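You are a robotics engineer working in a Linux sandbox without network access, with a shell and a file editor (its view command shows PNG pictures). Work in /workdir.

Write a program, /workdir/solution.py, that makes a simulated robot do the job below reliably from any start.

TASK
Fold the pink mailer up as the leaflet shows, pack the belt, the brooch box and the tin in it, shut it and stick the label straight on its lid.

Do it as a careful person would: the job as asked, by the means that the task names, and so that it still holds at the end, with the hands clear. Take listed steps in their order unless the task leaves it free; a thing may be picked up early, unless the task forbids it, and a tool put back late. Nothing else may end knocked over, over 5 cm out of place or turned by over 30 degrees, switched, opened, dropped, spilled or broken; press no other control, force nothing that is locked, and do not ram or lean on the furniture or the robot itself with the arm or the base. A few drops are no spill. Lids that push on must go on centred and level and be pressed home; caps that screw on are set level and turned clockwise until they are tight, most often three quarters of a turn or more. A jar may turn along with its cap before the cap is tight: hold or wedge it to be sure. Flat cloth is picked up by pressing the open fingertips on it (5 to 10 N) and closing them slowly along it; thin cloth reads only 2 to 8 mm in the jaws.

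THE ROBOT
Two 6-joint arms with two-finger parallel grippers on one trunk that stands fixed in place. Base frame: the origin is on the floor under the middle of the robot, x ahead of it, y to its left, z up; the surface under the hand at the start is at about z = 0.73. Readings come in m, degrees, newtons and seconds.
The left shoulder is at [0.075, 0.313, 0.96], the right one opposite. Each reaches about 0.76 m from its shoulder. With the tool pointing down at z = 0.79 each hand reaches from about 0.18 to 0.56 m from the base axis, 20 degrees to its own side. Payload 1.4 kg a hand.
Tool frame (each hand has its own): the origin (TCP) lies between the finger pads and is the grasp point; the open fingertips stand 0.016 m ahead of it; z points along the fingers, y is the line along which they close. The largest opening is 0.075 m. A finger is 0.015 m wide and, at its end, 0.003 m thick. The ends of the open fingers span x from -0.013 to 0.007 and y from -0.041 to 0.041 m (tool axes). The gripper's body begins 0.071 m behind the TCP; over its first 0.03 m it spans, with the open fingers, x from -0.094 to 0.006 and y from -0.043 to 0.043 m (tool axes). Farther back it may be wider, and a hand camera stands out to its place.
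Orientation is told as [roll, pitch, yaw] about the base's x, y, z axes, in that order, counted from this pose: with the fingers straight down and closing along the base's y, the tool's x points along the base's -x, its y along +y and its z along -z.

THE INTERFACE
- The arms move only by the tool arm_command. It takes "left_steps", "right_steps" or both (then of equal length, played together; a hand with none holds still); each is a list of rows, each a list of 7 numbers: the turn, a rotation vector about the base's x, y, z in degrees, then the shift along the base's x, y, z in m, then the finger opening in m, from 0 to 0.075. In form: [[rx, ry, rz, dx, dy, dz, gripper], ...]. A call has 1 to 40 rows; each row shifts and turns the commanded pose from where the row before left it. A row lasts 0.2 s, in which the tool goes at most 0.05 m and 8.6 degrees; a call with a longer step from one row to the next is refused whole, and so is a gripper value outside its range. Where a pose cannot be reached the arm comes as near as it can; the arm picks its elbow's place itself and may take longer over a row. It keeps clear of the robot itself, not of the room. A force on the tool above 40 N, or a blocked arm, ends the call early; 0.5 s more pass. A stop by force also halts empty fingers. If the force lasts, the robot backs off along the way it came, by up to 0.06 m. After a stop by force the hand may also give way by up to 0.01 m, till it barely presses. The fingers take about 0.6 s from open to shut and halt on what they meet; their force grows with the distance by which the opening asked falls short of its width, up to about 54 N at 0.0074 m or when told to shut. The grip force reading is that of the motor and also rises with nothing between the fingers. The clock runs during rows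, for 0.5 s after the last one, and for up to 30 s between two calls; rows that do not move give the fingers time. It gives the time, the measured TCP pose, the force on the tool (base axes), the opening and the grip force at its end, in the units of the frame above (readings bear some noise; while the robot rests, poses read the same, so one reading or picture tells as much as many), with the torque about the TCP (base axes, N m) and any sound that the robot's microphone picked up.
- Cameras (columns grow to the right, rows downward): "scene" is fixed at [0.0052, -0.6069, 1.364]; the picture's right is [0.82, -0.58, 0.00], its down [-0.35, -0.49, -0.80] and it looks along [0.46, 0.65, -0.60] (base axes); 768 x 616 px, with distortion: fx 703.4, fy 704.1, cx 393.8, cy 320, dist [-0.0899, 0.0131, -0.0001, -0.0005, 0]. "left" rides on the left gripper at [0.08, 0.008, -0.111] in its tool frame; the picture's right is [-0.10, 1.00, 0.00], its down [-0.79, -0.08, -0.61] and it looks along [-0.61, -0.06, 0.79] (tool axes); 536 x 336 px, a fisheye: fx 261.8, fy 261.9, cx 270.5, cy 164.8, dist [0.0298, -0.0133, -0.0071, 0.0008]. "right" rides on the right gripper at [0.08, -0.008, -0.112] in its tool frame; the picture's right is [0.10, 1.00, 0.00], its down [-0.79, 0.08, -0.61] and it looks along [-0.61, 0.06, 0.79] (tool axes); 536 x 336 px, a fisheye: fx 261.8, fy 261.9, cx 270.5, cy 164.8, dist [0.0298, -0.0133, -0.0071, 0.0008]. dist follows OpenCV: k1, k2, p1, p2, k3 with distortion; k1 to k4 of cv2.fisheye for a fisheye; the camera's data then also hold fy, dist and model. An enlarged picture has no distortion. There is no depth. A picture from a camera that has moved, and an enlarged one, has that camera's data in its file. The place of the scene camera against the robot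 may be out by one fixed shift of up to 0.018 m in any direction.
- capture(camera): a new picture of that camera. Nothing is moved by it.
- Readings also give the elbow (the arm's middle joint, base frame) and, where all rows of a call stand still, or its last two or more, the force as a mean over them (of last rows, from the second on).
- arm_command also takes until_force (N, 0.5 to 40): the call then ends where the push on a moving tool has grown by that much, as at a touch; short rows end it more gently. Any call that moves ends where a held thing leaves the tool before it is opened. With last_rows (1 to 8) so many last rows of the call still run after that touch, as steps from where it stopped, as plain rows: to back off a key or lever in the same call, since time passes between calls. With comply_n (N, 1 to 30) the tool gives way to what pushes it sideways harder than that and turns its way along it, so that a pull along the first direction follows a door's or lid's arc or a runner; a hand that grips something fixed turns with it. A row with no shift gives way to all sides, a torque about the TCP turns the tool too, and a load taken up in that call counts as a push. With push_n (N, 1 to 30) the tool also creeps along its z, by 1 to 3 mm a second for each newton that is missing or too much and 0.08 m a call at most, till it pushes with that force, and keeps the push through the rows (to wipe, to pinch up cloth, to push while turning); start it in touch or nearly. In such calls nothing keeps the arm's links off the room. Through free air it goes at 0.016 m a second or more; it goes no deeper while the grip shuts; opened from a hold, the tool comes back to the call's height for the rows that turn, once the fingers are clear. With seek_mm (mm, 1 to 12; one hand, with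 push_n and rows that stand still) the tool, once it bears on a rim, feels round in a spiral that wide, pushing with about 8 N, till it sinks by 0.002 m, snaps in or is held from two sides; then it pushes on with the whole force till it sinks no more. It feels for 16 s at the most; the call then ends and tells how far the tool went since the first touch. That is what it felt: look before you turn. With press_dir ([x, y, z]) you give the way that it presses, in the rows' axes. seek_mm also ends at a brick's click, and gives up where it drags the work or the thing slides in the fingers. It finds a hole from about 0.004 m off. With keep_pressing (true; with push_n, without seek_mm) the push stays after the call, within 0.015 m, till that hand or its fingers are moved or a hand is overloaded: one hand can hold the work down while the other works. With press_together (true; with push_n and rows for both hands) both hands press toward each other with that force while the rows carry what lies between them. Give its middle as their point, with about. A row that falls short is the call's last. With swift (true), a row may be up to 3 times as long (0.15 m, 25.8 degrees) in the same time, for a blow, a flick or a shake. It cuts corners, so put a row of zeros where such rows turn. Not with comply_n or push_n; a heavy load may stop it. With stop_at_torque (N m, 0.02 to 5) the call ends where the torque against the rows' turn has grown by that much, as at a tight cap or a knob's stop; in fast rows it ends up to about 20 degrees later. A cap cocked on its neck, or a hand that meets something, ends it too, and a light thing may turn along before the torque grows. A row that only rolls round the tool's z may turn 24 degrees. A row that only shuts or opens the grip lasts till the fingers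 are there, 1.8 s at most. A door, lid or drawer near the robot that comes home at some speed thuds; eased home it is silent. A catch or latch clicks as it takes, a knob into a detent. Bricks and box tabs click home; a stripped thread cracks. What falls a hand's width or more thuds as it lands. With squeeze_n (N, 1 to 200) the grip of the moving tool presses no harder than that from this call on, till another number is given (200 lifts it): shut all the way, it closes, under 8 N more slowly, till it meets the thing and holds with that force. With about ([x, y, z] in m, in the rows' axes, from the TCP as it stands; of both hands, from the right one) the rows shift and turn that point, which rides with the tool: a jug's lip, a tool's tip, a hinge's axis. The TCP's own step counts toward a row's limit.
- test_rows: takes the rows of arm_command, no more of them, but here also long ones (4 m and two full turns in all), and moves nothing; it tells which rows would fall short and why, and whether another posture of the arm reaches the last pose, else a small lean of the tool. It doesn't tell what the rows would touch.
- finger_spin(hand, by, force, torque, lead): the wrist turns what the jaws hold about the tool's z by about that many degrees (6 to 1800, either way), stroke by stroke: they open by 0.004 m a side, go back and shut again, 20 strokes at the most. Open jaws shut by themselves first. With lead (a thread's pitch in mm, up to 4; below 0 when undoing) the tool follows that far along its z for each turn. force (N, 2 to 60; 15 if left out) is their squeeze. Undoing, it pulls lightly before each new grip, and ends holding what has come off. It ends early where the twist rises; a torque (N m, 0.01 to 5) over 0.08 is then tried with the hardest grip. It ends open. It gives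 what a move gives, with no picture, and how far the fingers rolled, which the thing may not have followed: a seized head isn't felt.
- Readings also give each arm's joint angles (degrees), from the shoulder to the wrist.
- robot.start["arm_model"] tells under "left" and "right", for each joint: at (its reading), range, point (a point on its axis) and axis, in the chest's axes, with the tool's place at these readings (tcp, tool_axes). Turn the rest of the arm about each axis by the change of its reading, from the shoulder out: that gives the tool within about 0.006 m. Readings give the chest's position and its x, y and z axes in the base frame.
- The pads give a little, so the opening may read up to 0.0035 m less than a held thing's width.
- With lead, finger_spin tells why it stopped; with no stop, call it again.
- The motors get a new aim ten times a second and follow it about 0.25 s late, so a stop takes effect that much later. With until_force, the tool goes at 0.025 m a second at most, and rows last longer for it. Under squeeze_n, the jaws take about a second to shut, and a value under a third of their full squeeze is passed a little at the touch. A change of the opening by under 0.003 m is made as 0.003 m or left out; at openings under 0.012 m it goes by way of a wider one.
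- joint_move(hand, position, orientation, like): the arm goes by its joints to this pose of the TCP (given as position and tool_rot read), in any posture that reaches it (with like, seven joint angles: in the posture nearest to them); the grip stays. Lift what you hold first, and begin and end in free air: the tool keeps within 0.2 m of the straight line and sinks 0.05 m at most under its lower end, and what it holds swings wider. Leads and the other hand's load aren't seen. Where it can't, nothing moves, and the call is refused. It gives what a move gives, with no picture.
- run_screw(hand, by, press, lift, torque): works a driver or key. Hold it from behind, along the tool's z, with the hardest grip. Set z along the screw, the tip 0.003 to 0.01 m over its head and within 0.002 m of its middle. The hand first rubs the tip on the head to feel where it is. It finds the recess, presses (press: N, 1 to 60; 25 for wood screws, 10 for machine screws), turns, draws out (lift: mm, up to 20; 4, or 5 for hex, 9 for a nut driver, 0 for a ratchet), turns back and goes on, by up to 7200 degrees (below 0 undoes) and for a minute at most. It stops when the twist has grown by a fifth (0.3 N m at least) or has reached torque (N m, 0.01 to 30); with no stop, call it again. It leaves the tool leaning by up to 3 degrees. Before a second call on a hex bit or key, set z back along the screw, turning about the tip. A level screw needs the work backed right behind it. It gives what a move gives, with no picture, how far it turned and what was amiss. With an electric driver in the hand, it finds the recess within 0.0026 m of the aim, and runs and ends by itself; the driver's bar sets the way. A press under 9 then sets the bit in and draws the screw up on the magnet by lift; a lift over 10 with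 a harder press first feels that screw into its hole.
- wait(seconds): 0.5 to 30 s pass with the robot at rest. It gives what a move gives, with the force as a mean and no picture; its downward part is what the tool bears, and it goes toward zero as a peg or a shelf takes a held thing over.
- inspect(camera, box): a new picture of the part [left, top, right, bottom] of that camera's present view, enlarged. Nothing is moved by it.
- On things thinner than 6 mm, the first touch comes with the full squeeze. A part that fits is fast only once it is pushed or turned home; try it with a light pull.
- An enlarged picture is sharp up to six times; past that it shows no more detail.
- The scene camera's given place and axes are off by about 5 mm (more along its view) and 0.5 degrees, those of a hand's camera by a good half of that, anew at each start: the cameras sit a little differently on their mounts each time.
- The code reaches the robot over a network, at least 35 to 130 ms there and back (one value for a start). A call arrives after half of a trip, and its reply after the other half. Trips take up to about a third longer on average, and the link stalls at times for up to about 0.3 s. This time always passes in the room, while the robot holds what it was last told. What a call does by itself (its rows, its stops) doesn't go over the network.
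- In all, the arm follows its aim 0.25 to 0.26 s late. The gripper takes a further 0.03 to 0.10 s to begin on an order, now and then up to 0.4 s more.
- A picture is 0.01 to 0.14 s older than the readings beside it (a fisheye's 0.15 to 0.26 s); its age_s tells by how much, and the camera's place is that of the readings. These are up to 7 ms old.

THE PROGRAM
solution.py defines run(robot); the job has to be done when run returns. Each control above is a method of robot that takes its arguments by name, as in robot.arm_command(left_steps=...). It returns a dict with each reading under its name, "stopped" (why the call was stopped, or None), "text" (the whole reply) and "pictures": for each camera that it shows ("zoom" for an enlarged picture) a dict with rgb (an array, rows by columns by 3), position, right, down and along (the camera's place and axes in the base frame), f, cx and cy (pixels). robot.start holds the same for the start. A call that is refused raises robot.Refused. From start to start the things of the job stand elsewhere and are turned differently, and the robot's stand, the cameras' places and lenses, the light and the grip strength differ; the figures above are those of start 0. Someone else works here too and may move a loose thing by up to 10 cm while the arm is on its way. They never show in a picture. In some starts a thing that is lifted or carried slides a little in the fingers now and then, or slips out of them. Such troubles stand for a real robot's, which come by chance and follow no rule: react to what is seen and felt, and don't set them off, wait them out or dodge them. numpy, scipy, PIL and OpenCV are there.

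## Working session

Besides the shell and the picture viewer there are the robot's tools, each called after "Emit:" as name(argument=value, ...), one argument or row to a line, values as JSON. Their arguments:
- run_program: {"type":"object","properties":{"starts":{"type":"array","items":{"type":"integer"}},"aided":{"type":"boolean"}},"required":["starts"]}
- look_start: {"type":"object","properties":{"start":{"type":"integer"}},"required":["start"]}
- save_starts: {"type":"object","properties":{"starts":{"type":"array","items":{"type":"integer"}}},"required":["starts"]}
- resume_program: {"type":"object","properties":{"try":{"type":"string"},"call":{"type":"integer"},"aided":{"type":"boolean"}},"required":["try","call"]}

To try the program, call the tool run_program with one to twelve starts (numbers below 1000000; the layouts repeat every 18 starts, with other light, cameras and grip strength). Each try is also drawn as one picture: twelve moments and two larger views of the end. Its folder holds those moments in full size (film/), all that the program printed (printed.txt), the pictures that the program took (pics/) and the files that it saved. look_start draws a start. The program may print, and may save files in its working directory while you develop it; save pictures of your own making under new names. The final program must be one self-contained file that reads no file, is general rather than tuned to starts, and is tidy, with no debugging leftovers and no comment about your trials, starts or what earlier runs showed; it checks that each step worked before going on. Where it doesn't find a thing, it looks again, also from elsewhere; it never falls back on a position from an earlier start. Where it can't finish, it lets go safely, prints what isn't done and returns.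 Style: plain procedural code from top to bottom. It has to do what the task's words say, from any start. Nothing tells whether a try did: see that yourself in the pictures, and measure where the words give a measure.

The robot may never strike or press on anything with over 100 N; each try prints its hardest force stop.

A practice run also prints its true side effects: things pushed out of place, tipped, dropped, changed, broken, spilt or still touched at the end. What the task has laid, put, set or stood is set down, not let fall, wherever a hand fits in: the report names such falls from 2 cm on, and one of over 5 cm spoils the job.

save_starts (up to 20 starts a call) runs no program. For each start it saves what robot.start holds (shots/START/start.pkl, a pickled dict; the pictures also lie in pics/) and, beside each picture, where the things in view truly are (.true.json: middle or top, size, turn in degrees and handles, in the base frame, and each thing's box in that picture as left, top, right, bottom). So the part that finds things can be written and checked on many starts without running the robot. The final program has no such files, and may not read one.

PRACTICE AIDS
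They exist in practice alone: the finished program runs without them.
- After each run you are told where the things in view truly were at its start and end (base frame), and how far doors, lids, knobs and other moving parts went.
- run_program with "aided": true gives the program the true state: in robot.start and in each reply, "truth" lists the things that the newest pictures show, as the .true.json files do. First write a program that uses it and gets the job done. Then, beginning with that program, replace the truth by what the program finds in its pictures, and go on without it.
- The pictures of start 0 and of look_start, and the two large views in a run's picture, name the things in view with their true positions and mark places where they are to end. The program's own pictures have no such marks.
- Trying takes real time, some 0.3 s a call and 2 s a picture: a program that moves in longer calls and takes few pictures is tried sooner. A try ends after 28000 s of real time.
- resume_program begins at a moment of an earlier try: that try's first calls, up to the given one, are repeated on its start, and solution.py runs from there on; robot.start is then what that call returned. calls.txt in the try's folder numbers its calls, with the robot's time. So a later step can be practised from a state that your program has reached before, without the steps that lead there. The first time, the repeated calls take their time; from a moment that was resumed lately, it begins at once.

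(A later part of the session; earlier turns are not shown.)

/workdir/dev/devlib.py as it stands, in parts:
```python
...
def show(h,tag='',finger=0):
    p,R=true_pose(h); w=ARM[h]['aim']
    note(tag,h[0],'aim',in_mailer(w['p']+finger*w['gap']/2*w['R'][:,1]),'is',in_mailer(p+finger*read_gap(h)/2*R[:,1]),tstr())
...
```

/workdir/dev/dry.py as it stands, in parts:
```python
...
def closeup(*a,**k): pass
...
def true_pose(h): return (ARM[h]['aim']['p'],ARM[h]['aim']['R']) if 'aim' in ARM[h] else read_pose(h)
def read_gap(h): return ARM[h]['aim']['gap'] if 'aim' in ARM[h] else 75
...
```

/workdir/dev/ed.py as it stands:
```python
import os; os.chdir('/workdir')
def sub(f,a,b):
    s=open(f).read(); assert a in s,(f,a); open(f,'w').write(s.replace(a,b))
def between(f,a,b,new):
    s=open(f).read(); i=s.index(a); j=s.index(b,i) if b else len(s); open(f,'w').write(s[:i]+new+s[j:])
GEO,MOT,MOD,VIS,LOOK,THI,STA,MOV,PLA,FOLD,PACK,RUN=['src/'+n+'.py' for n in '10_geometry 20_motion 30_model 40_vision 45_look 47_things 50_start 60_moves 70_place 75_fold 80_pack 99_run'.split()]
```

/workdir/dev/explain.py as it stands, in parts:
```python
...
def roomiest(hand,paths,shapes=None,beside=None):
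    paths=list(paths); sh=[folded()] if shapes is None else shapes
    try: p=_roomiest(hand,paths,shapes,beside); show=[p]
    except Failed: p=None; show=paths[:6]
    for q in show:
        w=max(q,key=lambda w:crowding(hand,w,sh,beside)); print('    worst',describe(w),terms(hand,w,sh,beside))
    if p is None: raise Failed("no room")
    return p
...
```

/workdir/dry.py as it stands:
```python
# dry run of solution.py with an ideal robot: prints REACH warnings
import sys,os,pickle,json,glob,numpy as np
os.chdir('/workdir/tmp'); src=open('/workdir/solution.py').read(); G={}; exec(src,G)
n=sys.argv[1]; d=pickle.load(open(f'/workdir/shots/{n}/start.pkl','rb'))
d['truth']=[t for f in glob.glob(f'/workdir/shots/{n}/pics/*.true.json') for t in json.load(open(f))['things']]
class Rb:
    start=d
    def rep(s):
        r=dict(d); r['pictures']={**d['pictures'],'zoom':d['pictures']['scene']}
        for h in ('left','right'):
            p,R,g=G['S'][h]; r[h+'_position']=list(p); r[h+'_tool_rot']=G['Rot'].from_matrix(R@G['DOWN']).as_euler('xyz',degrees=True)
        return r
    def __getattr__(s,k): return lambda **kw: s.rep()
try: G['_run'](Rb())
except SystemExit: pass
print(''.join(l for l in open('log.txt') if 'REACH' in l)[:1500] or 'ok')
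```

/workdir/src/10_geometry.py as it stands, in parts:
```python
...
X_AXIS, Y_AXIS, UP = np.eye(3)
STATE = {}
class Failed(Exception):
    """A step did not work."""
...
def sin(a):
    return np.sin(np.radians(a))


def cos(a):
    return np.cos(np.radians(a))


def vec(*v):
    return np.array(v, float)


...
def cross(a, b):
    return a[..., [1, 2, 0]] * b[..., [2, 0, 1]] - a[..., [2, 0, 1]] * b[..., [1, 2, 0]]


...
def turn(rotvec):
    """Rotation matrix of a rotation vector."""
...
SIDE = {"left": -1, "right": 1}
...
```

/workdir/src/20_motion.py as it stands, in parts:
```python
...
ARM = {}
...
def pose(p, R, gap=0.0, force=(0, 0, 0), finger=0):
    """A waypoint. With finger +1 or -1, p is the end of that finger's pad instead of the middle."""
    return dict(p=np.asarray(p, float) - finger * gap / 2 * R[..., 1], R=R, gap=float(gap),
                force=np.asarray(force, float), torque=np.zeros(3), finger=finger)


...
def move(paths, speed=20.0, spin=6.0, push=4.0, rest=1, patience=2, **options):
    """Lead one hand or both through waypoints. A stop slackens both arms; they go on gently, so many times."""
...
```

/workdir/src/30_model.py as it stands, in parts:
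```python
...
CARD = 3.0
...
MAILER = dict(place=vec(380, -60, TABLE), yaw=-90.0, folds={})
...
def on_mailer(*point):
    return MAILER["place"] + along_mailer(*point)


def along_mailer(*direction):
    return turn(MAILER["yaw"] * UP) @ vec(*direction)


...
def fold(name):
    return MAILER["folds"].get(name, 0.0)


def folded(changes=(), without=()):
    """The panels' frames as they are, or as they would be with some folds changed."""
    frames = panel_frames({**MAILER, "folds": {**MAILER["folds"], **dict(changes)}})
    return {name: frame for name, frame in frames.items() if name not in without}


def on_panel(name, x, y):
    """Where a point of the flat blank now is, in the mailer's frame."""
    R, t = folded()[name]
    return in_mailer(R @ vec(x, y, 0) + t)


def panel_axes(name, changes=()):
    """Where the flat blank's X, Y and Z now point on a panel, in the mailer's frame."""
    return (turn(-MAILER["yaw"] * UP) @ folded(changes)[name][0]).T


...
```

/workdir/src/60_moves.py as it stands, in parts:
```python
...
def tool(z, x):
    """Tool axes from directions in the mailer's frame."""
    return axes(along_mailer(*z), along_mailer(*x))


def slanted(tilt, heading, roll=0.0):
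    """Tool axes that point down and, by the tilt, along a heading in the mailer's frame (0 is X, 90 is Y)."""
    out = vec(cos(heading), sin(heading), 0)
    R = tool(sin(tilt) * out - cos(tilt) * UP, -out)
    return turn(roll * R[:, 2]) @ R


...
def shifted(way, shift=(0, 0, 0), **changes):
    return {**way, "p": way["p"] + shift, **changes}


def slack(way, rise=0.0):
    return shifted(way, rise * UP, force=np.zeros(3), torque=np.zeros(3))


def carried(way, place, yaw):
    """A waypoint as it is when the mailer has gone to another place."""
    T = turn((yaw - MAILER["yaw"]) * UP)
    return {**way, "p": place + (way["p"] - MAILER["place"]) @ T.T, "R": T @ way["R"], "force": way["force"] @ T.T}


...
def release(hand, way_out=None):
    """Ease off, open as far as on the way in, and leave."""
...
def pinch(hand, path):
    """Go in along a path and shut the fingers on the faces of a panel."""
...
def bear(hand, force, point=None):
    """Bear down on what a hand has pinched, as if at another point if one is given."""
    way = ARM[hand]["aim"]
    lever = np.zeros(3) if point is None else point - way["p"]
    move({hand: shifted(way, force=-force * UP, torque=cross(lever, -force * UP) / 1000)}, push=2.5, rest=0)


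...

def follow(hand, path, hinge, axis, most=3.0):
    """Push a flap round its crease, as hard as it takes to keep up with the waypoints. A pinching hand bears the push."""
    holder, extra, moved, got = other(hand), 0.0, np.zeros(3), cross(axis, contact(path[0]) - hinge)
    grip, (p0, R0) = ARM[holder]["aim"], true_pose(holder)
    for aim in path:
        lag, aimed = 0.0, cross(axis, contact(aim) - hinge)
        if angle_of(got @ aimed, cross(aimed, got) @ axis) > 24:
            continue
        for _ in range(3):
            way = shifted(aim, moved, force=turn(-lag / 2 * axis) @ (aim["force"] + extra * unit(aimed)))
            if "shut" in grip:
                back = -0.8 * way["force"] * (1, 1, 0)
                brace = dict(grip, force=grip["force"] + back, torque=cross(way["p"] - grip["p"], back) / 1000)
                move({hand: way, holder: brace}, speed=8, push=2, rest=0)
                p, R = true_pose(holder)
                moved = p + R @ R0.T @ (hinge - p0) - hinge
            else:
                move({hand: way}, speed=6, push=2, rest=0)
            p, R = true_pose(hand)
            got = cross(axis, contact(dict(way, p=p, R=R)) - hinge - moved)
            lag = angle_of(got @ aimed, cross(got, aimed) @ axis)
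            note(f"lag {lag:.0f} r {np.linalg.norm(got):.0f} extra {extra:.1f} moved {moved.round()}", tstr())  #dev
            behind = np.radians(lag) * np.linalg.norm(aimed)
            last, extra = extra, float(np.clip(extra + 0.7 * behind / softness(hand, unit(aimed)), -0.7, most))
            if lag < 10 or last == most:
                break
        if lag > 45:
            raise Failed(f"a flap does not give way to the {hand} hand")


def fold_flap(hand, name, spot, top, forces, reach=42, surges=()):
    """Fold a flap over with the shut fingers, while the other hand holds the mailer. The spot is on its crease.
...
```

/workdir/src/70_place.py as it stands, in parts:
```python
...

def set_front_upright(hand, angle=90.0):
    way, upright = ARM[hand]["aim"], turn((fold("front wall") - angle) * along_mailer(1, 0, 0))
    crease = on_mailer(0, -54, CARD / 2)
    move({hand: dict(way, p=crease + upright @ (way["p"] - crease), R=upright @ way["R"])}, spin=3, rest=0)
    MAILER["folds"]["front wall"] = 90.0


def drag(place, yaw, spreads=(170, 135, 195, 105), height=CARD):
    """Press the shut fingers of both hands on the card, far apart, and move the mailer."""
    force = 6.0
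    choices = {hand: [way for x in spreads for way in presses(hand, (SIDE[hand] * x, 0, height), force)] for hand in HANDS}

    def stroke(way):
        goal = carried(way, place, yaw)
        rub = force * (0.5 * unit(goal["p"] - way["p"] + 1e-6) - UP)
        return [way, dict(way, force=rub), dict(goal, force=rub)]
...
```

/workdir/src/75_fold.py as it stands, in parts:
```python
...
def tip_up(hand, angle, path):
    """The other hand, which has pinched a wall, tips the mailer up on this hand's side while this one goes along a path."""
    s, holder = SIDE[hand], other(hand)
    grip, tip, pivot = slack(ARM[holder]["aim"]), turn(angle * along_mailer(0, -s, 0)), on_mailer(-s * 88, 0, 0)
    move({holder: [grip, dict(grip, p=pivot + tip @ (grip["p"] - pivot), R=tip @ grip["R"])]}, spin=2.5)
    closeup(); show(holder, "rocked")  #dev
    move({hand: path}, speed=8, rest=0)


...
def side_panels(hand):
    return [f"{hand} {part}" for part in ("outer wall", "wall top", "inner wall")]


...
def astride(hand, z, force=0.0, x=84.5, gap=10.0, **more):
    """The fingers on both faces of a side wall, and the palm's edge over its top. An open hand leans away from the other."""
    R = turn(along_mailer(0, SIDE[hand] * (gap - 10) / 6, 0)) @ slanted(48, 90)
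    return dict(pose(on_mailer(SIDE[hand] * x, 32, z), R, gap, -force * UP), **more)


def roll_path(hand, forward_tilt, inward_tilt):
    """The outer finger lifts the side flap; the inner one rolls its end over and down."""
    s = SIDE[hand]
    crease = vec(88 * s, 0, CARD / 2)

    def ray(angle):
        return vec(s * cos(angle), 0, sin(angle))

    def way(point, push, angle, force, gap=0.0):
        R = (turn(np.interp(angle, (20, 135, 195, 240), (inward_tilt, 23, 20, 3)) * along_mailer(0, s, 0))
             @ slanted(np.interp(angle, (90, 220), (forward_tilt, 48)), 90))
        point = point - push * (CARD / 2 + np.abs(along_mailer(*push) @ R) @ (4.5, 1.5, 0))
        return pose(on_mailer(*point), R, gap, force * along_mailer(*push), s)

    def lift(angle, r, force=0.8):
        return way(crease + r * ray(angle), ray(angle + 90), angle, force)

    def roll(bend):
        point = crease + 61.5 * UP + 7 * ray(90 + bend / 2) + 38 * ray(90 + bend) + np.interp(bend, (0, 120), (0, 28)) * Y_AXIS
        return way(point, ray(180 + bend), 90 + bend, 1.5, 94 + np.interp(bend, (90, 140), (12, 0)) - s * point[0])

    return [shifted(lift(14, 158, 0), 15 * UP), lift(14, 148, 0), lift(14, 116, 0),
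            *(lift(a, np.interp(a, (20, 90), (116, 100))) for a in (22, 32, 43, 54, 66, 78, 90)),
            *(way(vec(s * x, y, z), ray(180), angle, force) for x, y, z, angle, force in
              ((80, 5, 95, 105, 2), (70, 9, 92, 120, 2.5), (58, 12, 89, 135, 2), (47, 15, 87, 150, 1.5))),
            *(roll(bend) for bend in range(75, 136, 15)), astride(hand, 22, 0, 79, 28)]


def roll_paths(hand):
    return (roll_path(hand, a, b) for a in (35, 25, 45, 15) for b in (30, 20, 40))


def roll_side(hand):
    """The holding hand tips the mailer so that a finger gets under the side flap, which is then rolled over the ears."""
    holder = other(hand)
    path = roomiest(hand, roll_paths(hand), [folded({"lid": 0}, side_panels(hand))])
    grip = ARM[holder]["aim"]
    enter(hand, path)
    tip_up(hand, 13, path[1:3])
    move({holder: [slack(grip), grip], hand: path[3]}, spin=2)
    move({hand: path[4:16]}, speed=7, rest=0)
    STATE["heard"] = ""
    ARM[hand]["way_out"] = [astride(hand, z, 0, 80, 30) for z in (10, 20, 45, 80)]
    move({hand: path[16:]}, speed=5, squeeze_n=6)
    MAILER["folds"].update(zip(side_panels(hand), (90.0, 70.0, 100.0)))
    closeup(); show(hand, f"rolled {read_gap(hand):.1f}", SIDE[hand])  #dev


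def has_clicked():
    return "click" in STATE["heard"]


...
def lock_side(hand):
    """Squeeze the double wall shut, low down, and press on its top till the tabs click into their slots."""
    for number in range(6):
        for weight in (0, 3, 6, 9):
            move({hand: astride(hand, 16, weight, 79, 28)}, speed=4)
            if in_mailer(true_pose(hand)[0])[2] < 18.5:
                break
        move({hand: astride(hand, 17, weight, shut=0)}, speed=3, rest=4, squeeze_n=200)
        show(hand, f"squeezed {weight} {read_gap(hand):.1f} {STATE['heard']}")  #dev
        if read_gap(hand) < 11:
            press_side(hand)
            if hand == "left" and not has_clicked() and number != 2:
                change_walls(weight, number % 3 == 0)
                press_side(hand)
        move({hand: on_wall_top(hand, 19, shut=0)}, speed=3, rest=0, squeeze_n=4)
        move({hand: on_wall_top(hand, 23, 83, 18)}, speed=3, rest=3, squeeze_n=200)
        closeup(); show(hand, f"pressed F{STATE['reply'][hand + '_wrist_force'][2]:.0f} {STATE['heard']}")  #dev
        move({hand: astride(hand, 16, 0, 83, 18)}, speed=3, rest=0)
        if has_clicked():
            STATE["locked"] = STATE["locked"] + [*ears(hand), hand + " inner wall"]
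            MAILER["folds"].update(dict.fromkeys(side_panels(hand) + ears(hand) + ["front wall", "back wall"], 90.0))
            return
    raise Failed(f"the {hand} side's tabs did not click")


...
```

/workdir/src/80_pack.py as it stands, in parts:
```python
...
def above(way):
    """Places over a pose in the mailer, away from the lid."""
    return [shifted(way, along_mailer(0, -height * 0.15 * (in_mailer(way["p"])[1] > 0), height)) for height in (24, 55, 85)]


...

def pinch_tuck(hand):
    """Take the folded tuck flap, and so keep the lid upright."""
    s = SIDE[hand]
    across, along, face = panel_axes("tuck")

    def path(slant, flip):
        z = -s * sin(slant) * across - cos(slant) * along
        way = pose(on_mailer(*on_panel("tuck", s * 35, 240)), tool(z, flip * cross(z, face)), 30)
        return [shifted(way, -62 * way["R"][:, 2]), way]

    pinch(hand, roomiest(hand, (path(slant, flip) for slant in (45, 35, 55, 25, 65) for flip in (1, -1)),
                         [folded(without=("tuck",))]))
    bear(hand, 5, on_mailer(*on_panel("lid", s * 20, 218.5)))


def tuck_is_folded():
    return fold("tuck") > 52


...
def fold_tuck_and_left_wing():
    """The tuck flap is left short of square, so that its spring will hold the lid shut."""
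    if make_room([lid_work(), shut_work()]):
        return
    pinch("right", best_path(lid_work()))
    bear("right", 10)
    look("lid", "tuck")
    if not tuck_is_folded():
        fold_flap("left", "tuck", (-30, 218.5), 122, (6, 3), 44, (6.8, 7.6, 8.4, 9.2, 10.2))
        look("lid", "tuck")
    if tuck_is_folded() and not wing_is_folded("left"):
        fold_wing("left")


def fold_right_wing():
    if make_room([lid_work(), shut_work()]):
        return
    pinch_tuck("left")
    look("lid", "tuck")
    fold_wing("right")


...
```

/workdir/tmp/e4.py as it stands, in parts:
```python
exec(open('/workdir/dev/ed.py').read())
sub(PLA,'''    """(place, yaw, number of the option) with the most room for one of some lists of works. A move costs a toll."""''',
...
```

```bash
cd /workdir; export OMP_NUM_THREADS=1 OPENBLAS_NUM_THREADS=1; python3 - <<'E'
exec(open('/workdir/dev/ed.py').read())
# follow and fold_flap as before the surges
old=open('old/src_088/60_moves.py').read()
between(MOV,'def follow(',None,old[old.index('def follow('):])
sub(MOV,'''def carried(way''','''def swung(way, pivot, swing):
    """A waypoint turned about a point by a rotation vector."""
    return dict(way, p=pivot + turn(swing) @ (way["p"] - pivot), R=turn(swing) @ way["R"])


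def carried(way''')
between(PLA,'def set_front_upright','def drag','''def set_front_upright(hand, angle=90.0):
    upright = swung(ARM[hand]["aim"], on_mailer(0, -54, CARD / 2), along_mailer(fold("front wall") - angle, 0, 0))
    move({hand: upright}, spin=3, rest=0)
    MAILER["folds"]["front wall"] = 90.0


''')
between(FOLD,'    grip, tip, pivot = slack','    closeup(); show(holder, "rocked")','''    grip = slack(ARM[holder]["aim"])
    move({holder: [grip, swung(grip, on_mailer(-s * 88, 0, 0), along_mailer(0, -s * angle, 0))]}, spin=2.5)
''')
between(PACK,'def pinch_tuck','def tuck_is_folded','''def tuck_pinches(slants):
    """Paths by which the left hand takes the tuck flap by its faces."""
    across, along, face = panel_axes("tuck")
    for slant, flip in product(slants, (1, -1)):
        z = -SIDE["left"] * sin(slant) * across - cos(slant) * along
        way = pose(on_mailer(*on_panel("tuck", SIDE["left"] * 35, 240)), tool(z, flip * cross(z, face)), 34)
        yield [shifted(way, -62 * way["R"][:, 2]), way]


def break_tuck_crease():
    """This crease is too stiff for a finger's push, so the left hand pinches the flap and turns with it."""
    start, hinge = fold("tuck"), on_mailer(*on_panel("tuck", 0, 218.5))

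    def turned(way, angle):
        return swung(way, hinge, along_mailer(angle - start, 0, 0))

    paths = ([*path, turned(path[1], 70), turned(path[0], 37)] for path in tuck_pinches((25, 35, 15, 45)))
    path = roomiest("left", paths, [folded(without=("tuck",))])[:2]
    pinch("left", path)
    grip, ARM["left"]["holding"] = ARM["left"]["aim"], False
    move({"left": [turned(grip, angle) for angle in np.linspace(start, 70, 6)]}, spin=3, rest=5)
    closeup(); show("left", f"tuck turned {read_gap('left'):.1f}")  #dev
    move({"left": [turned(grip, angle) for angle in (55, 37)]}, spin=5, rest=0)
    MAILER["folds"]["tuck"] = 37.0
    release("left", [turned(way, 37) for way in path[::-1]])


''')
sub(PACK,'''        fold_flap("left", "tuck", (-30, 218.5), 122, (6, 3), 44, (6.8, 7.6, 8.4, 9.2, 10.2))
''','''        break_tuck_crease()
        fold_flap("left", "tuck", (-30, 218.5), 122, (3, 3))
''')
sub(PACK,'''    pinch_tuck("left")
''','''    pinch("left", roomiest("left", tuck_pinches((45, 35, 55, 25, 65)), [folded(without=("tuck",))]))
    bear("left", 5, on_mailer(*on_panel("lid", -20, 218.5)))
''')
sub(PACK,'''def fold_right_wing():
''','''def fold_right_wing():
    """The left hand keeps the lid upright by the folded tuck flap."""
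''')
between(FOLD,'def roll_path(','def roll_paths','''def is_curled(hand):
    return sum(map(fold, side_panels(hand)[1:])) > 30


def roll_path(hand, forward_tilt, inward_tilt):
    """The fingers lift the side flap and open; the inner one rolls its end over and down, the outer one backs the wall.

    A flap that is curled already is taken between them from above.
    """
    s = SIDE[hand]
    crease = vec(88 * s, 0, CARD / 2)

    def ray(angle):
        return vec(s * cos(angle), 0, sin(angle))

    def way(point, push, angle, force, gap=0.0):
        R = (turn(np.interp(angle, (20, 135, 195, 240), (inward_tilt, 23, 20, 3)) * along_mailer(0, s, 0))
             @ slanted(np.interp(angle, (90, 220), (forward_tilt, 48)), 90))
        point = point - push * (CARD / 2 + np.abs(along_mailer(*push) @ R) @ (4.5, 1.5, 0))
        return pose(on_mailer(*point), R, gap, force * along_mailer(*push), s)

    def lift(angle, r, force=0.8):
        return way(crease + r * ray(angle), ray(angle + 90), angle, force)

    def gather(wall, slope, gap, force=1.5):
        return way(crease + 61.5 * ray(wall) + 42 * ray(slope) + 12 * Y_AXIS, ray(180), 20, force, gap)

    def roll(bend):
        point = crease + 61.5 * UP + 7 * ray(90 + bend / 2) + 38 * ray(90 + bend) + np.interp(bend, (0, 120), (0, 28)) * Y_AXIS
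        return way(point, ray(180 + bend), 90 + bend, 1.5, 94 + np.interp(bend, (75, 90, 140), (16, 12, 0)) - s * point[0])

    down = [*(roll(bend) for bend in range(75, 136, 15)), astride(hand, 22, 0, 79, 28)]
    if is_curled(hand):
        wall, slope = fold(f"{hand} outer wall"), min(sum(map(fold, side_panels(hand))), 150)
        slopes = np.linspace(slope - 25, min(115 + wall, 150), 4)
        return [shifted(gather(wall, slopes[0], 30, 0), 40 * UP),
                *(gather(wall, a, np.interp(a, (100, 135), (30, 66)), a > slope) for a in slopes),
                *(gather(a, min(115 + a, 163), 54, 2) for a in np.linspace(wall, 90, 6)), *down]
    return [shifted(lift(14, 158, 0), 15 * UP), lift(14, 148, 0), lift(14, 116, 0),
            *(lift(a, np.interp(a, (20, 90), (116, 100))) for a in (22, 32, 43, 54, 66, 78, 90)),
            *(way(vec(s * x, y, z), ray(180), angle, force, gap) for x, y, z, angle, force, gap in
              ((80, 5, 95, 105, 2, 0), (70, 9, 92, 120, 2.5, 26), (58, 12, 89, 135, 2, 52), (47, 15, 87, 150, 1.5, 66))), *down]


''')
between(FOLD,'    tip_up(hand, 13, path[1:3])','def has_clicked','''    if not is_curled(hand):
        tip_up(hand, 13, path[1:3])
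        move({holder: [slack(grip), grip], hand: path[3]}, spin=2)
    move({hand: path[1 if is_curled(hand) else 4:-6]}, speed=6, spin=4)
    show(hand, f"opened {read_gap(hand):.1f}")  #dev
    STATE["heard"] = ""
    ARM[hand]["way_out"] = [astride(hand, z, 0, 80, 30) for z in (10, 20, 45, 80, 115)]
    move({hand: path[-6:-4]}, speed=6, rest=0)
    move({hand: path[-4:]}, speed=5, squeeze_n=6)
    closeup(); show(hand, f"rolled {read_gap(hand):.1f}", SIDE[hand])  #dev
    if np.linalg.norm(true_pose(hand)[0] - path[-1]["p"]) > 35 or read_gap(hand) > 40:
        MAILER["folds"].update(zip(side_panels(hand), (45.0, 30.0, 30.0)))
        raise Failed(f"the {hand} side did not roll over")
    MAILER["folds"].update(zip(side_panels(hand), (90.0, 70.0, 100.0)))


''')
sub(FOLD,'''        if read_gap(hand) < 11:
''','''        if read_gap(hand) < 5:
            break
        if read_gap(hand) < 11:
''')
E
grep -n "SIDE = " src/10_geometry.py; sed -n '/^def follow/,/^def fold_flap/p' src/60_moves.py | head -12; cat dev/dry.py | head -60
```

```text
104:SIDE = {"left": -1, "right": 1}
def follow(hand, path, hinge, axis, most=3.0):
    """Push a flap round its crease, as hard as it takes to keep up with the waypoints. A pinching hand bears the push."""
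    holder, extra, moved = other(hand), 0.0, np.zeros(3)
    grip, (p0, R0) = ARM[holder]["aim"], true_pose(holder)
    for aim in path:
        lag, aimed = 0.0, cross(axis, contact(aim) - hinge)
        for _ in range(3):
            way = shifted(aim, moved, force=turn(-lag / 2 * axis) @ (aim["force"] + extra * unit(aimed)))
            if "shut" in grip:
                back = -0.8 * way["force"] * (1, 1, 0)
                brace = dict(grip, force=grip["force"] + back, torque=cross(way["p"] - grip["p"], back) / 1000)
                move({hand: way, holder: brace}, speed=8, push=2, rest=0)
# dry run: python3 dev/dry.py LAYOUT[,LAYOUT..] [first [last]]  or  RUN:CALL [last];  V=1 explains each plan
import sys,os,pickle,time
exec(open('/workdir/dev/lib.py').read()); exec(open('/workdir/dev/layouts.py').read())
V=os.environ.get('V'); OUT=[]
def note(*a):
    if isinstance(a[0],str) and a[0] in('room','plan','hold','no plan at','TROUBLE','no view','place','drag to'):
        if V: print(' ',*[round(x) if isinstance(x,float) and x<1e9 else x for x in a])
        elif a[0] in('room','plan','hold'): OUT.append(f'{a[0][0]}{a[1][0].upper()}{a[2]:.0f}')
        else: OUT.append(' '.join(str(round(x) if isinstance(x,float) else x) for x in a))
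def closeup(*a,**k): pass
keep=closeup
snap=pause=things=lab=settle=fit_mailer=calibrate=closeup
tstr=lambda:''
[exec(open('/workdir/'+f).read(),globals()) for f in os.environ.get('EXP','').split()]
if V: exec(open('/workdir/dev/explain.py').read())
def take(h): return {'x':1}
def look_for(name,hand,places):
    if name=='label' and hand=='left': THINGS[name]=dict(foot=places[0],yaw=0)
    if not view_over(hand,places[0]): OUT.append('noview:'+name)
    furnish()
def spot(*a): return True
def locate(*a): return dict(clearness=0)
_push=push_aside
def push_aside(name):
    _push(name); THINGS[name]['foot']=on_mailer(43*GOODS[name]['side'],GOODS[name]['spot'][1],3)
class Rb:
    class Refused(Exception): pass
    start=pickle.load(open('/workdir/shots/16/start.pkl','rb'))
def play(ways,**o):
    for way in ways:
        for h in way: row_to(h,way[h])
    w={h:ARM[h]['aim'] for h in HANDS}; STATE['heard']+='click'*(fold('front wall')==90 and STATE.get('chg',0)>0)
    v=min(room_gaps(h,w[h],[w[other(h)]]).min() for h in ways[0])
    if v<0: OUT.append(f'!!{"".join(h[0] for h in ways[0])}{in_mailer(w[h]["p"]).round()}{v:.0f}'+str([(h[0],room_gaps(h,w[h],[]).min().round().item(),int(room_gaps(h,w[h],[w[other(h)]]).argmin())) for h in ways[0]]))
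    return len(ways),None
def jump(h,w): ARM[h]['exact']=True
def true_pose(h): return (ARM[h]['aim']['p'],ARM[h]['aim']['R']) if 'aim' in ARM[h] else read_pose(h)
def read_gap(h): return ARM[h]['aim']['gap'] if 'aim' in ARM[h] else 75
_cw=change_walls
def change_walls(*a): _cw(*a); STATE['chg']=1
_repeat=repeat
def repeat(step,done,panels,tries):
    for _ in range(tries):
        if done(): return
        step(); withdraw()
        if os.environ.get('LOOK'): look()
        if fold('right back ear')>0 and fold('left outer wall')<10: MAILER['folds']['back wall']=74
    raise Failed('tries')
if not os.environ.get('LOOK'): look=closeup
def go(first,last):
    for s in STEPS[first:last]:
        t=time.time(); OUT.clear()
        if V: print('--',s.__name__)
        try: s()
        except Failed as e: print('  ',s.__name__,*OUT,'FAILED',e); break
        print('  ',s.__name__,*OUT,f'({time.time()-t:.0f}s)',flush=True)
if ':' in sys.argv[1]:
    run,call=sys.argv[1].split(':')
    S=pickle.load(open(glob.glob(f'/workdir/runs/{run}*')[0]+f'/state_{call}.pkl','rb'))
    for k,v in S['g'].items():
```

```bash
cd /workdir && ls src dev && wc -l src/*.py && cat build.sh && tail -5 tmp/f_all.txt && wc -l tmp/f_all.txt && ps aux | grep python | head
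```

```text
dev:
brief.py
cal.py
cal2.py
devlib.py
dry.py
dryall.sh
e_expo.py
e_roll.py
ed.py
explain.py
fr.py
grip.py
guardfit.py
guardfit2.py
lag.py
lay.py
layouts.py
ld.py
lib.py
lock.py
looks.py
moved.py
rect.py
rep.py
rows.py
s_back.py
s_blade.py
s_fit.py
s_lag.py
s_moved.py
s_pry.py
side.py
st.py
stiff.py
t_ba.py
t_fit.py
t_search.py
tab.py
tab2.py
tips.py
trace.py
trk.py
vlib.py
vw.py
zz.py

src:
10_geometry.py
20_motion.py
30_model.py
40_vision.py
44_fit.py
45_look.py
47_things.py
50_start.py
60_moves.py
70_place.py
75_fold.py
80_pack.py
99_run.py
   171 src/10_geometry.py
   205 src/20_motion.py
   375 src/30_model.py
   271 src/40_vision.py
   192 src/44_fit.py
    45 src/45_look.py
   144 src/47_things.py
    88 src/50_start.py
   207 src/60_moves.py
   198 src/70_place.py
   415 src/75_fold.py
   407 src/80_pack.py
    95 src/99_run.py
  2813 total
#!/bin/bash
# build.sh [run call ...]   (STOP=n: stop before step n; EXP="files" are appended)
cd /workdir; R=""
while [ -n "$1" ]; do R="$R('$(ls -d /workdir/runs/$1*|head -1)',$2),"; shift 2; done
(cat src/*.py dev/devlib.py $EXP; echo; echo "RESUME=[$R]; STOP=${STOP-99}"; cat devwrap.py) > solution.py
092_64_0267 6 c=0.98 d=0.4,-0.5,0.6 tilt=0 t=0.7 fw:9>7/8
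092_64_0359 6 c=0.97 d=-0.9,-1.0,-0.0 tilt=0 t=0.8 fw:82>79/80
092_64_0470 6 c=0.92 d=0.4,-1.4,0.6 tilt=0 t=1.2 fw:90>79/80 bw:80>80/80 l:0>2/1
092_64_0506 3 c=0.89 d=1.7,-1.6,0.5 tilt=0 t=0.4 bw:80>77/77
092_64_0613 6 c=0.94 d=0.3,-2.6,0.9 tilt=0 t=1.3 fw:90>80/81 bw:77>72/73 rfe:91>91/90 rbe:91>87/87
293 tmp/f_all.txt
agent    22287  0.0  0.0   4320  2636 ?        S    05:09   0:00 grep python
```

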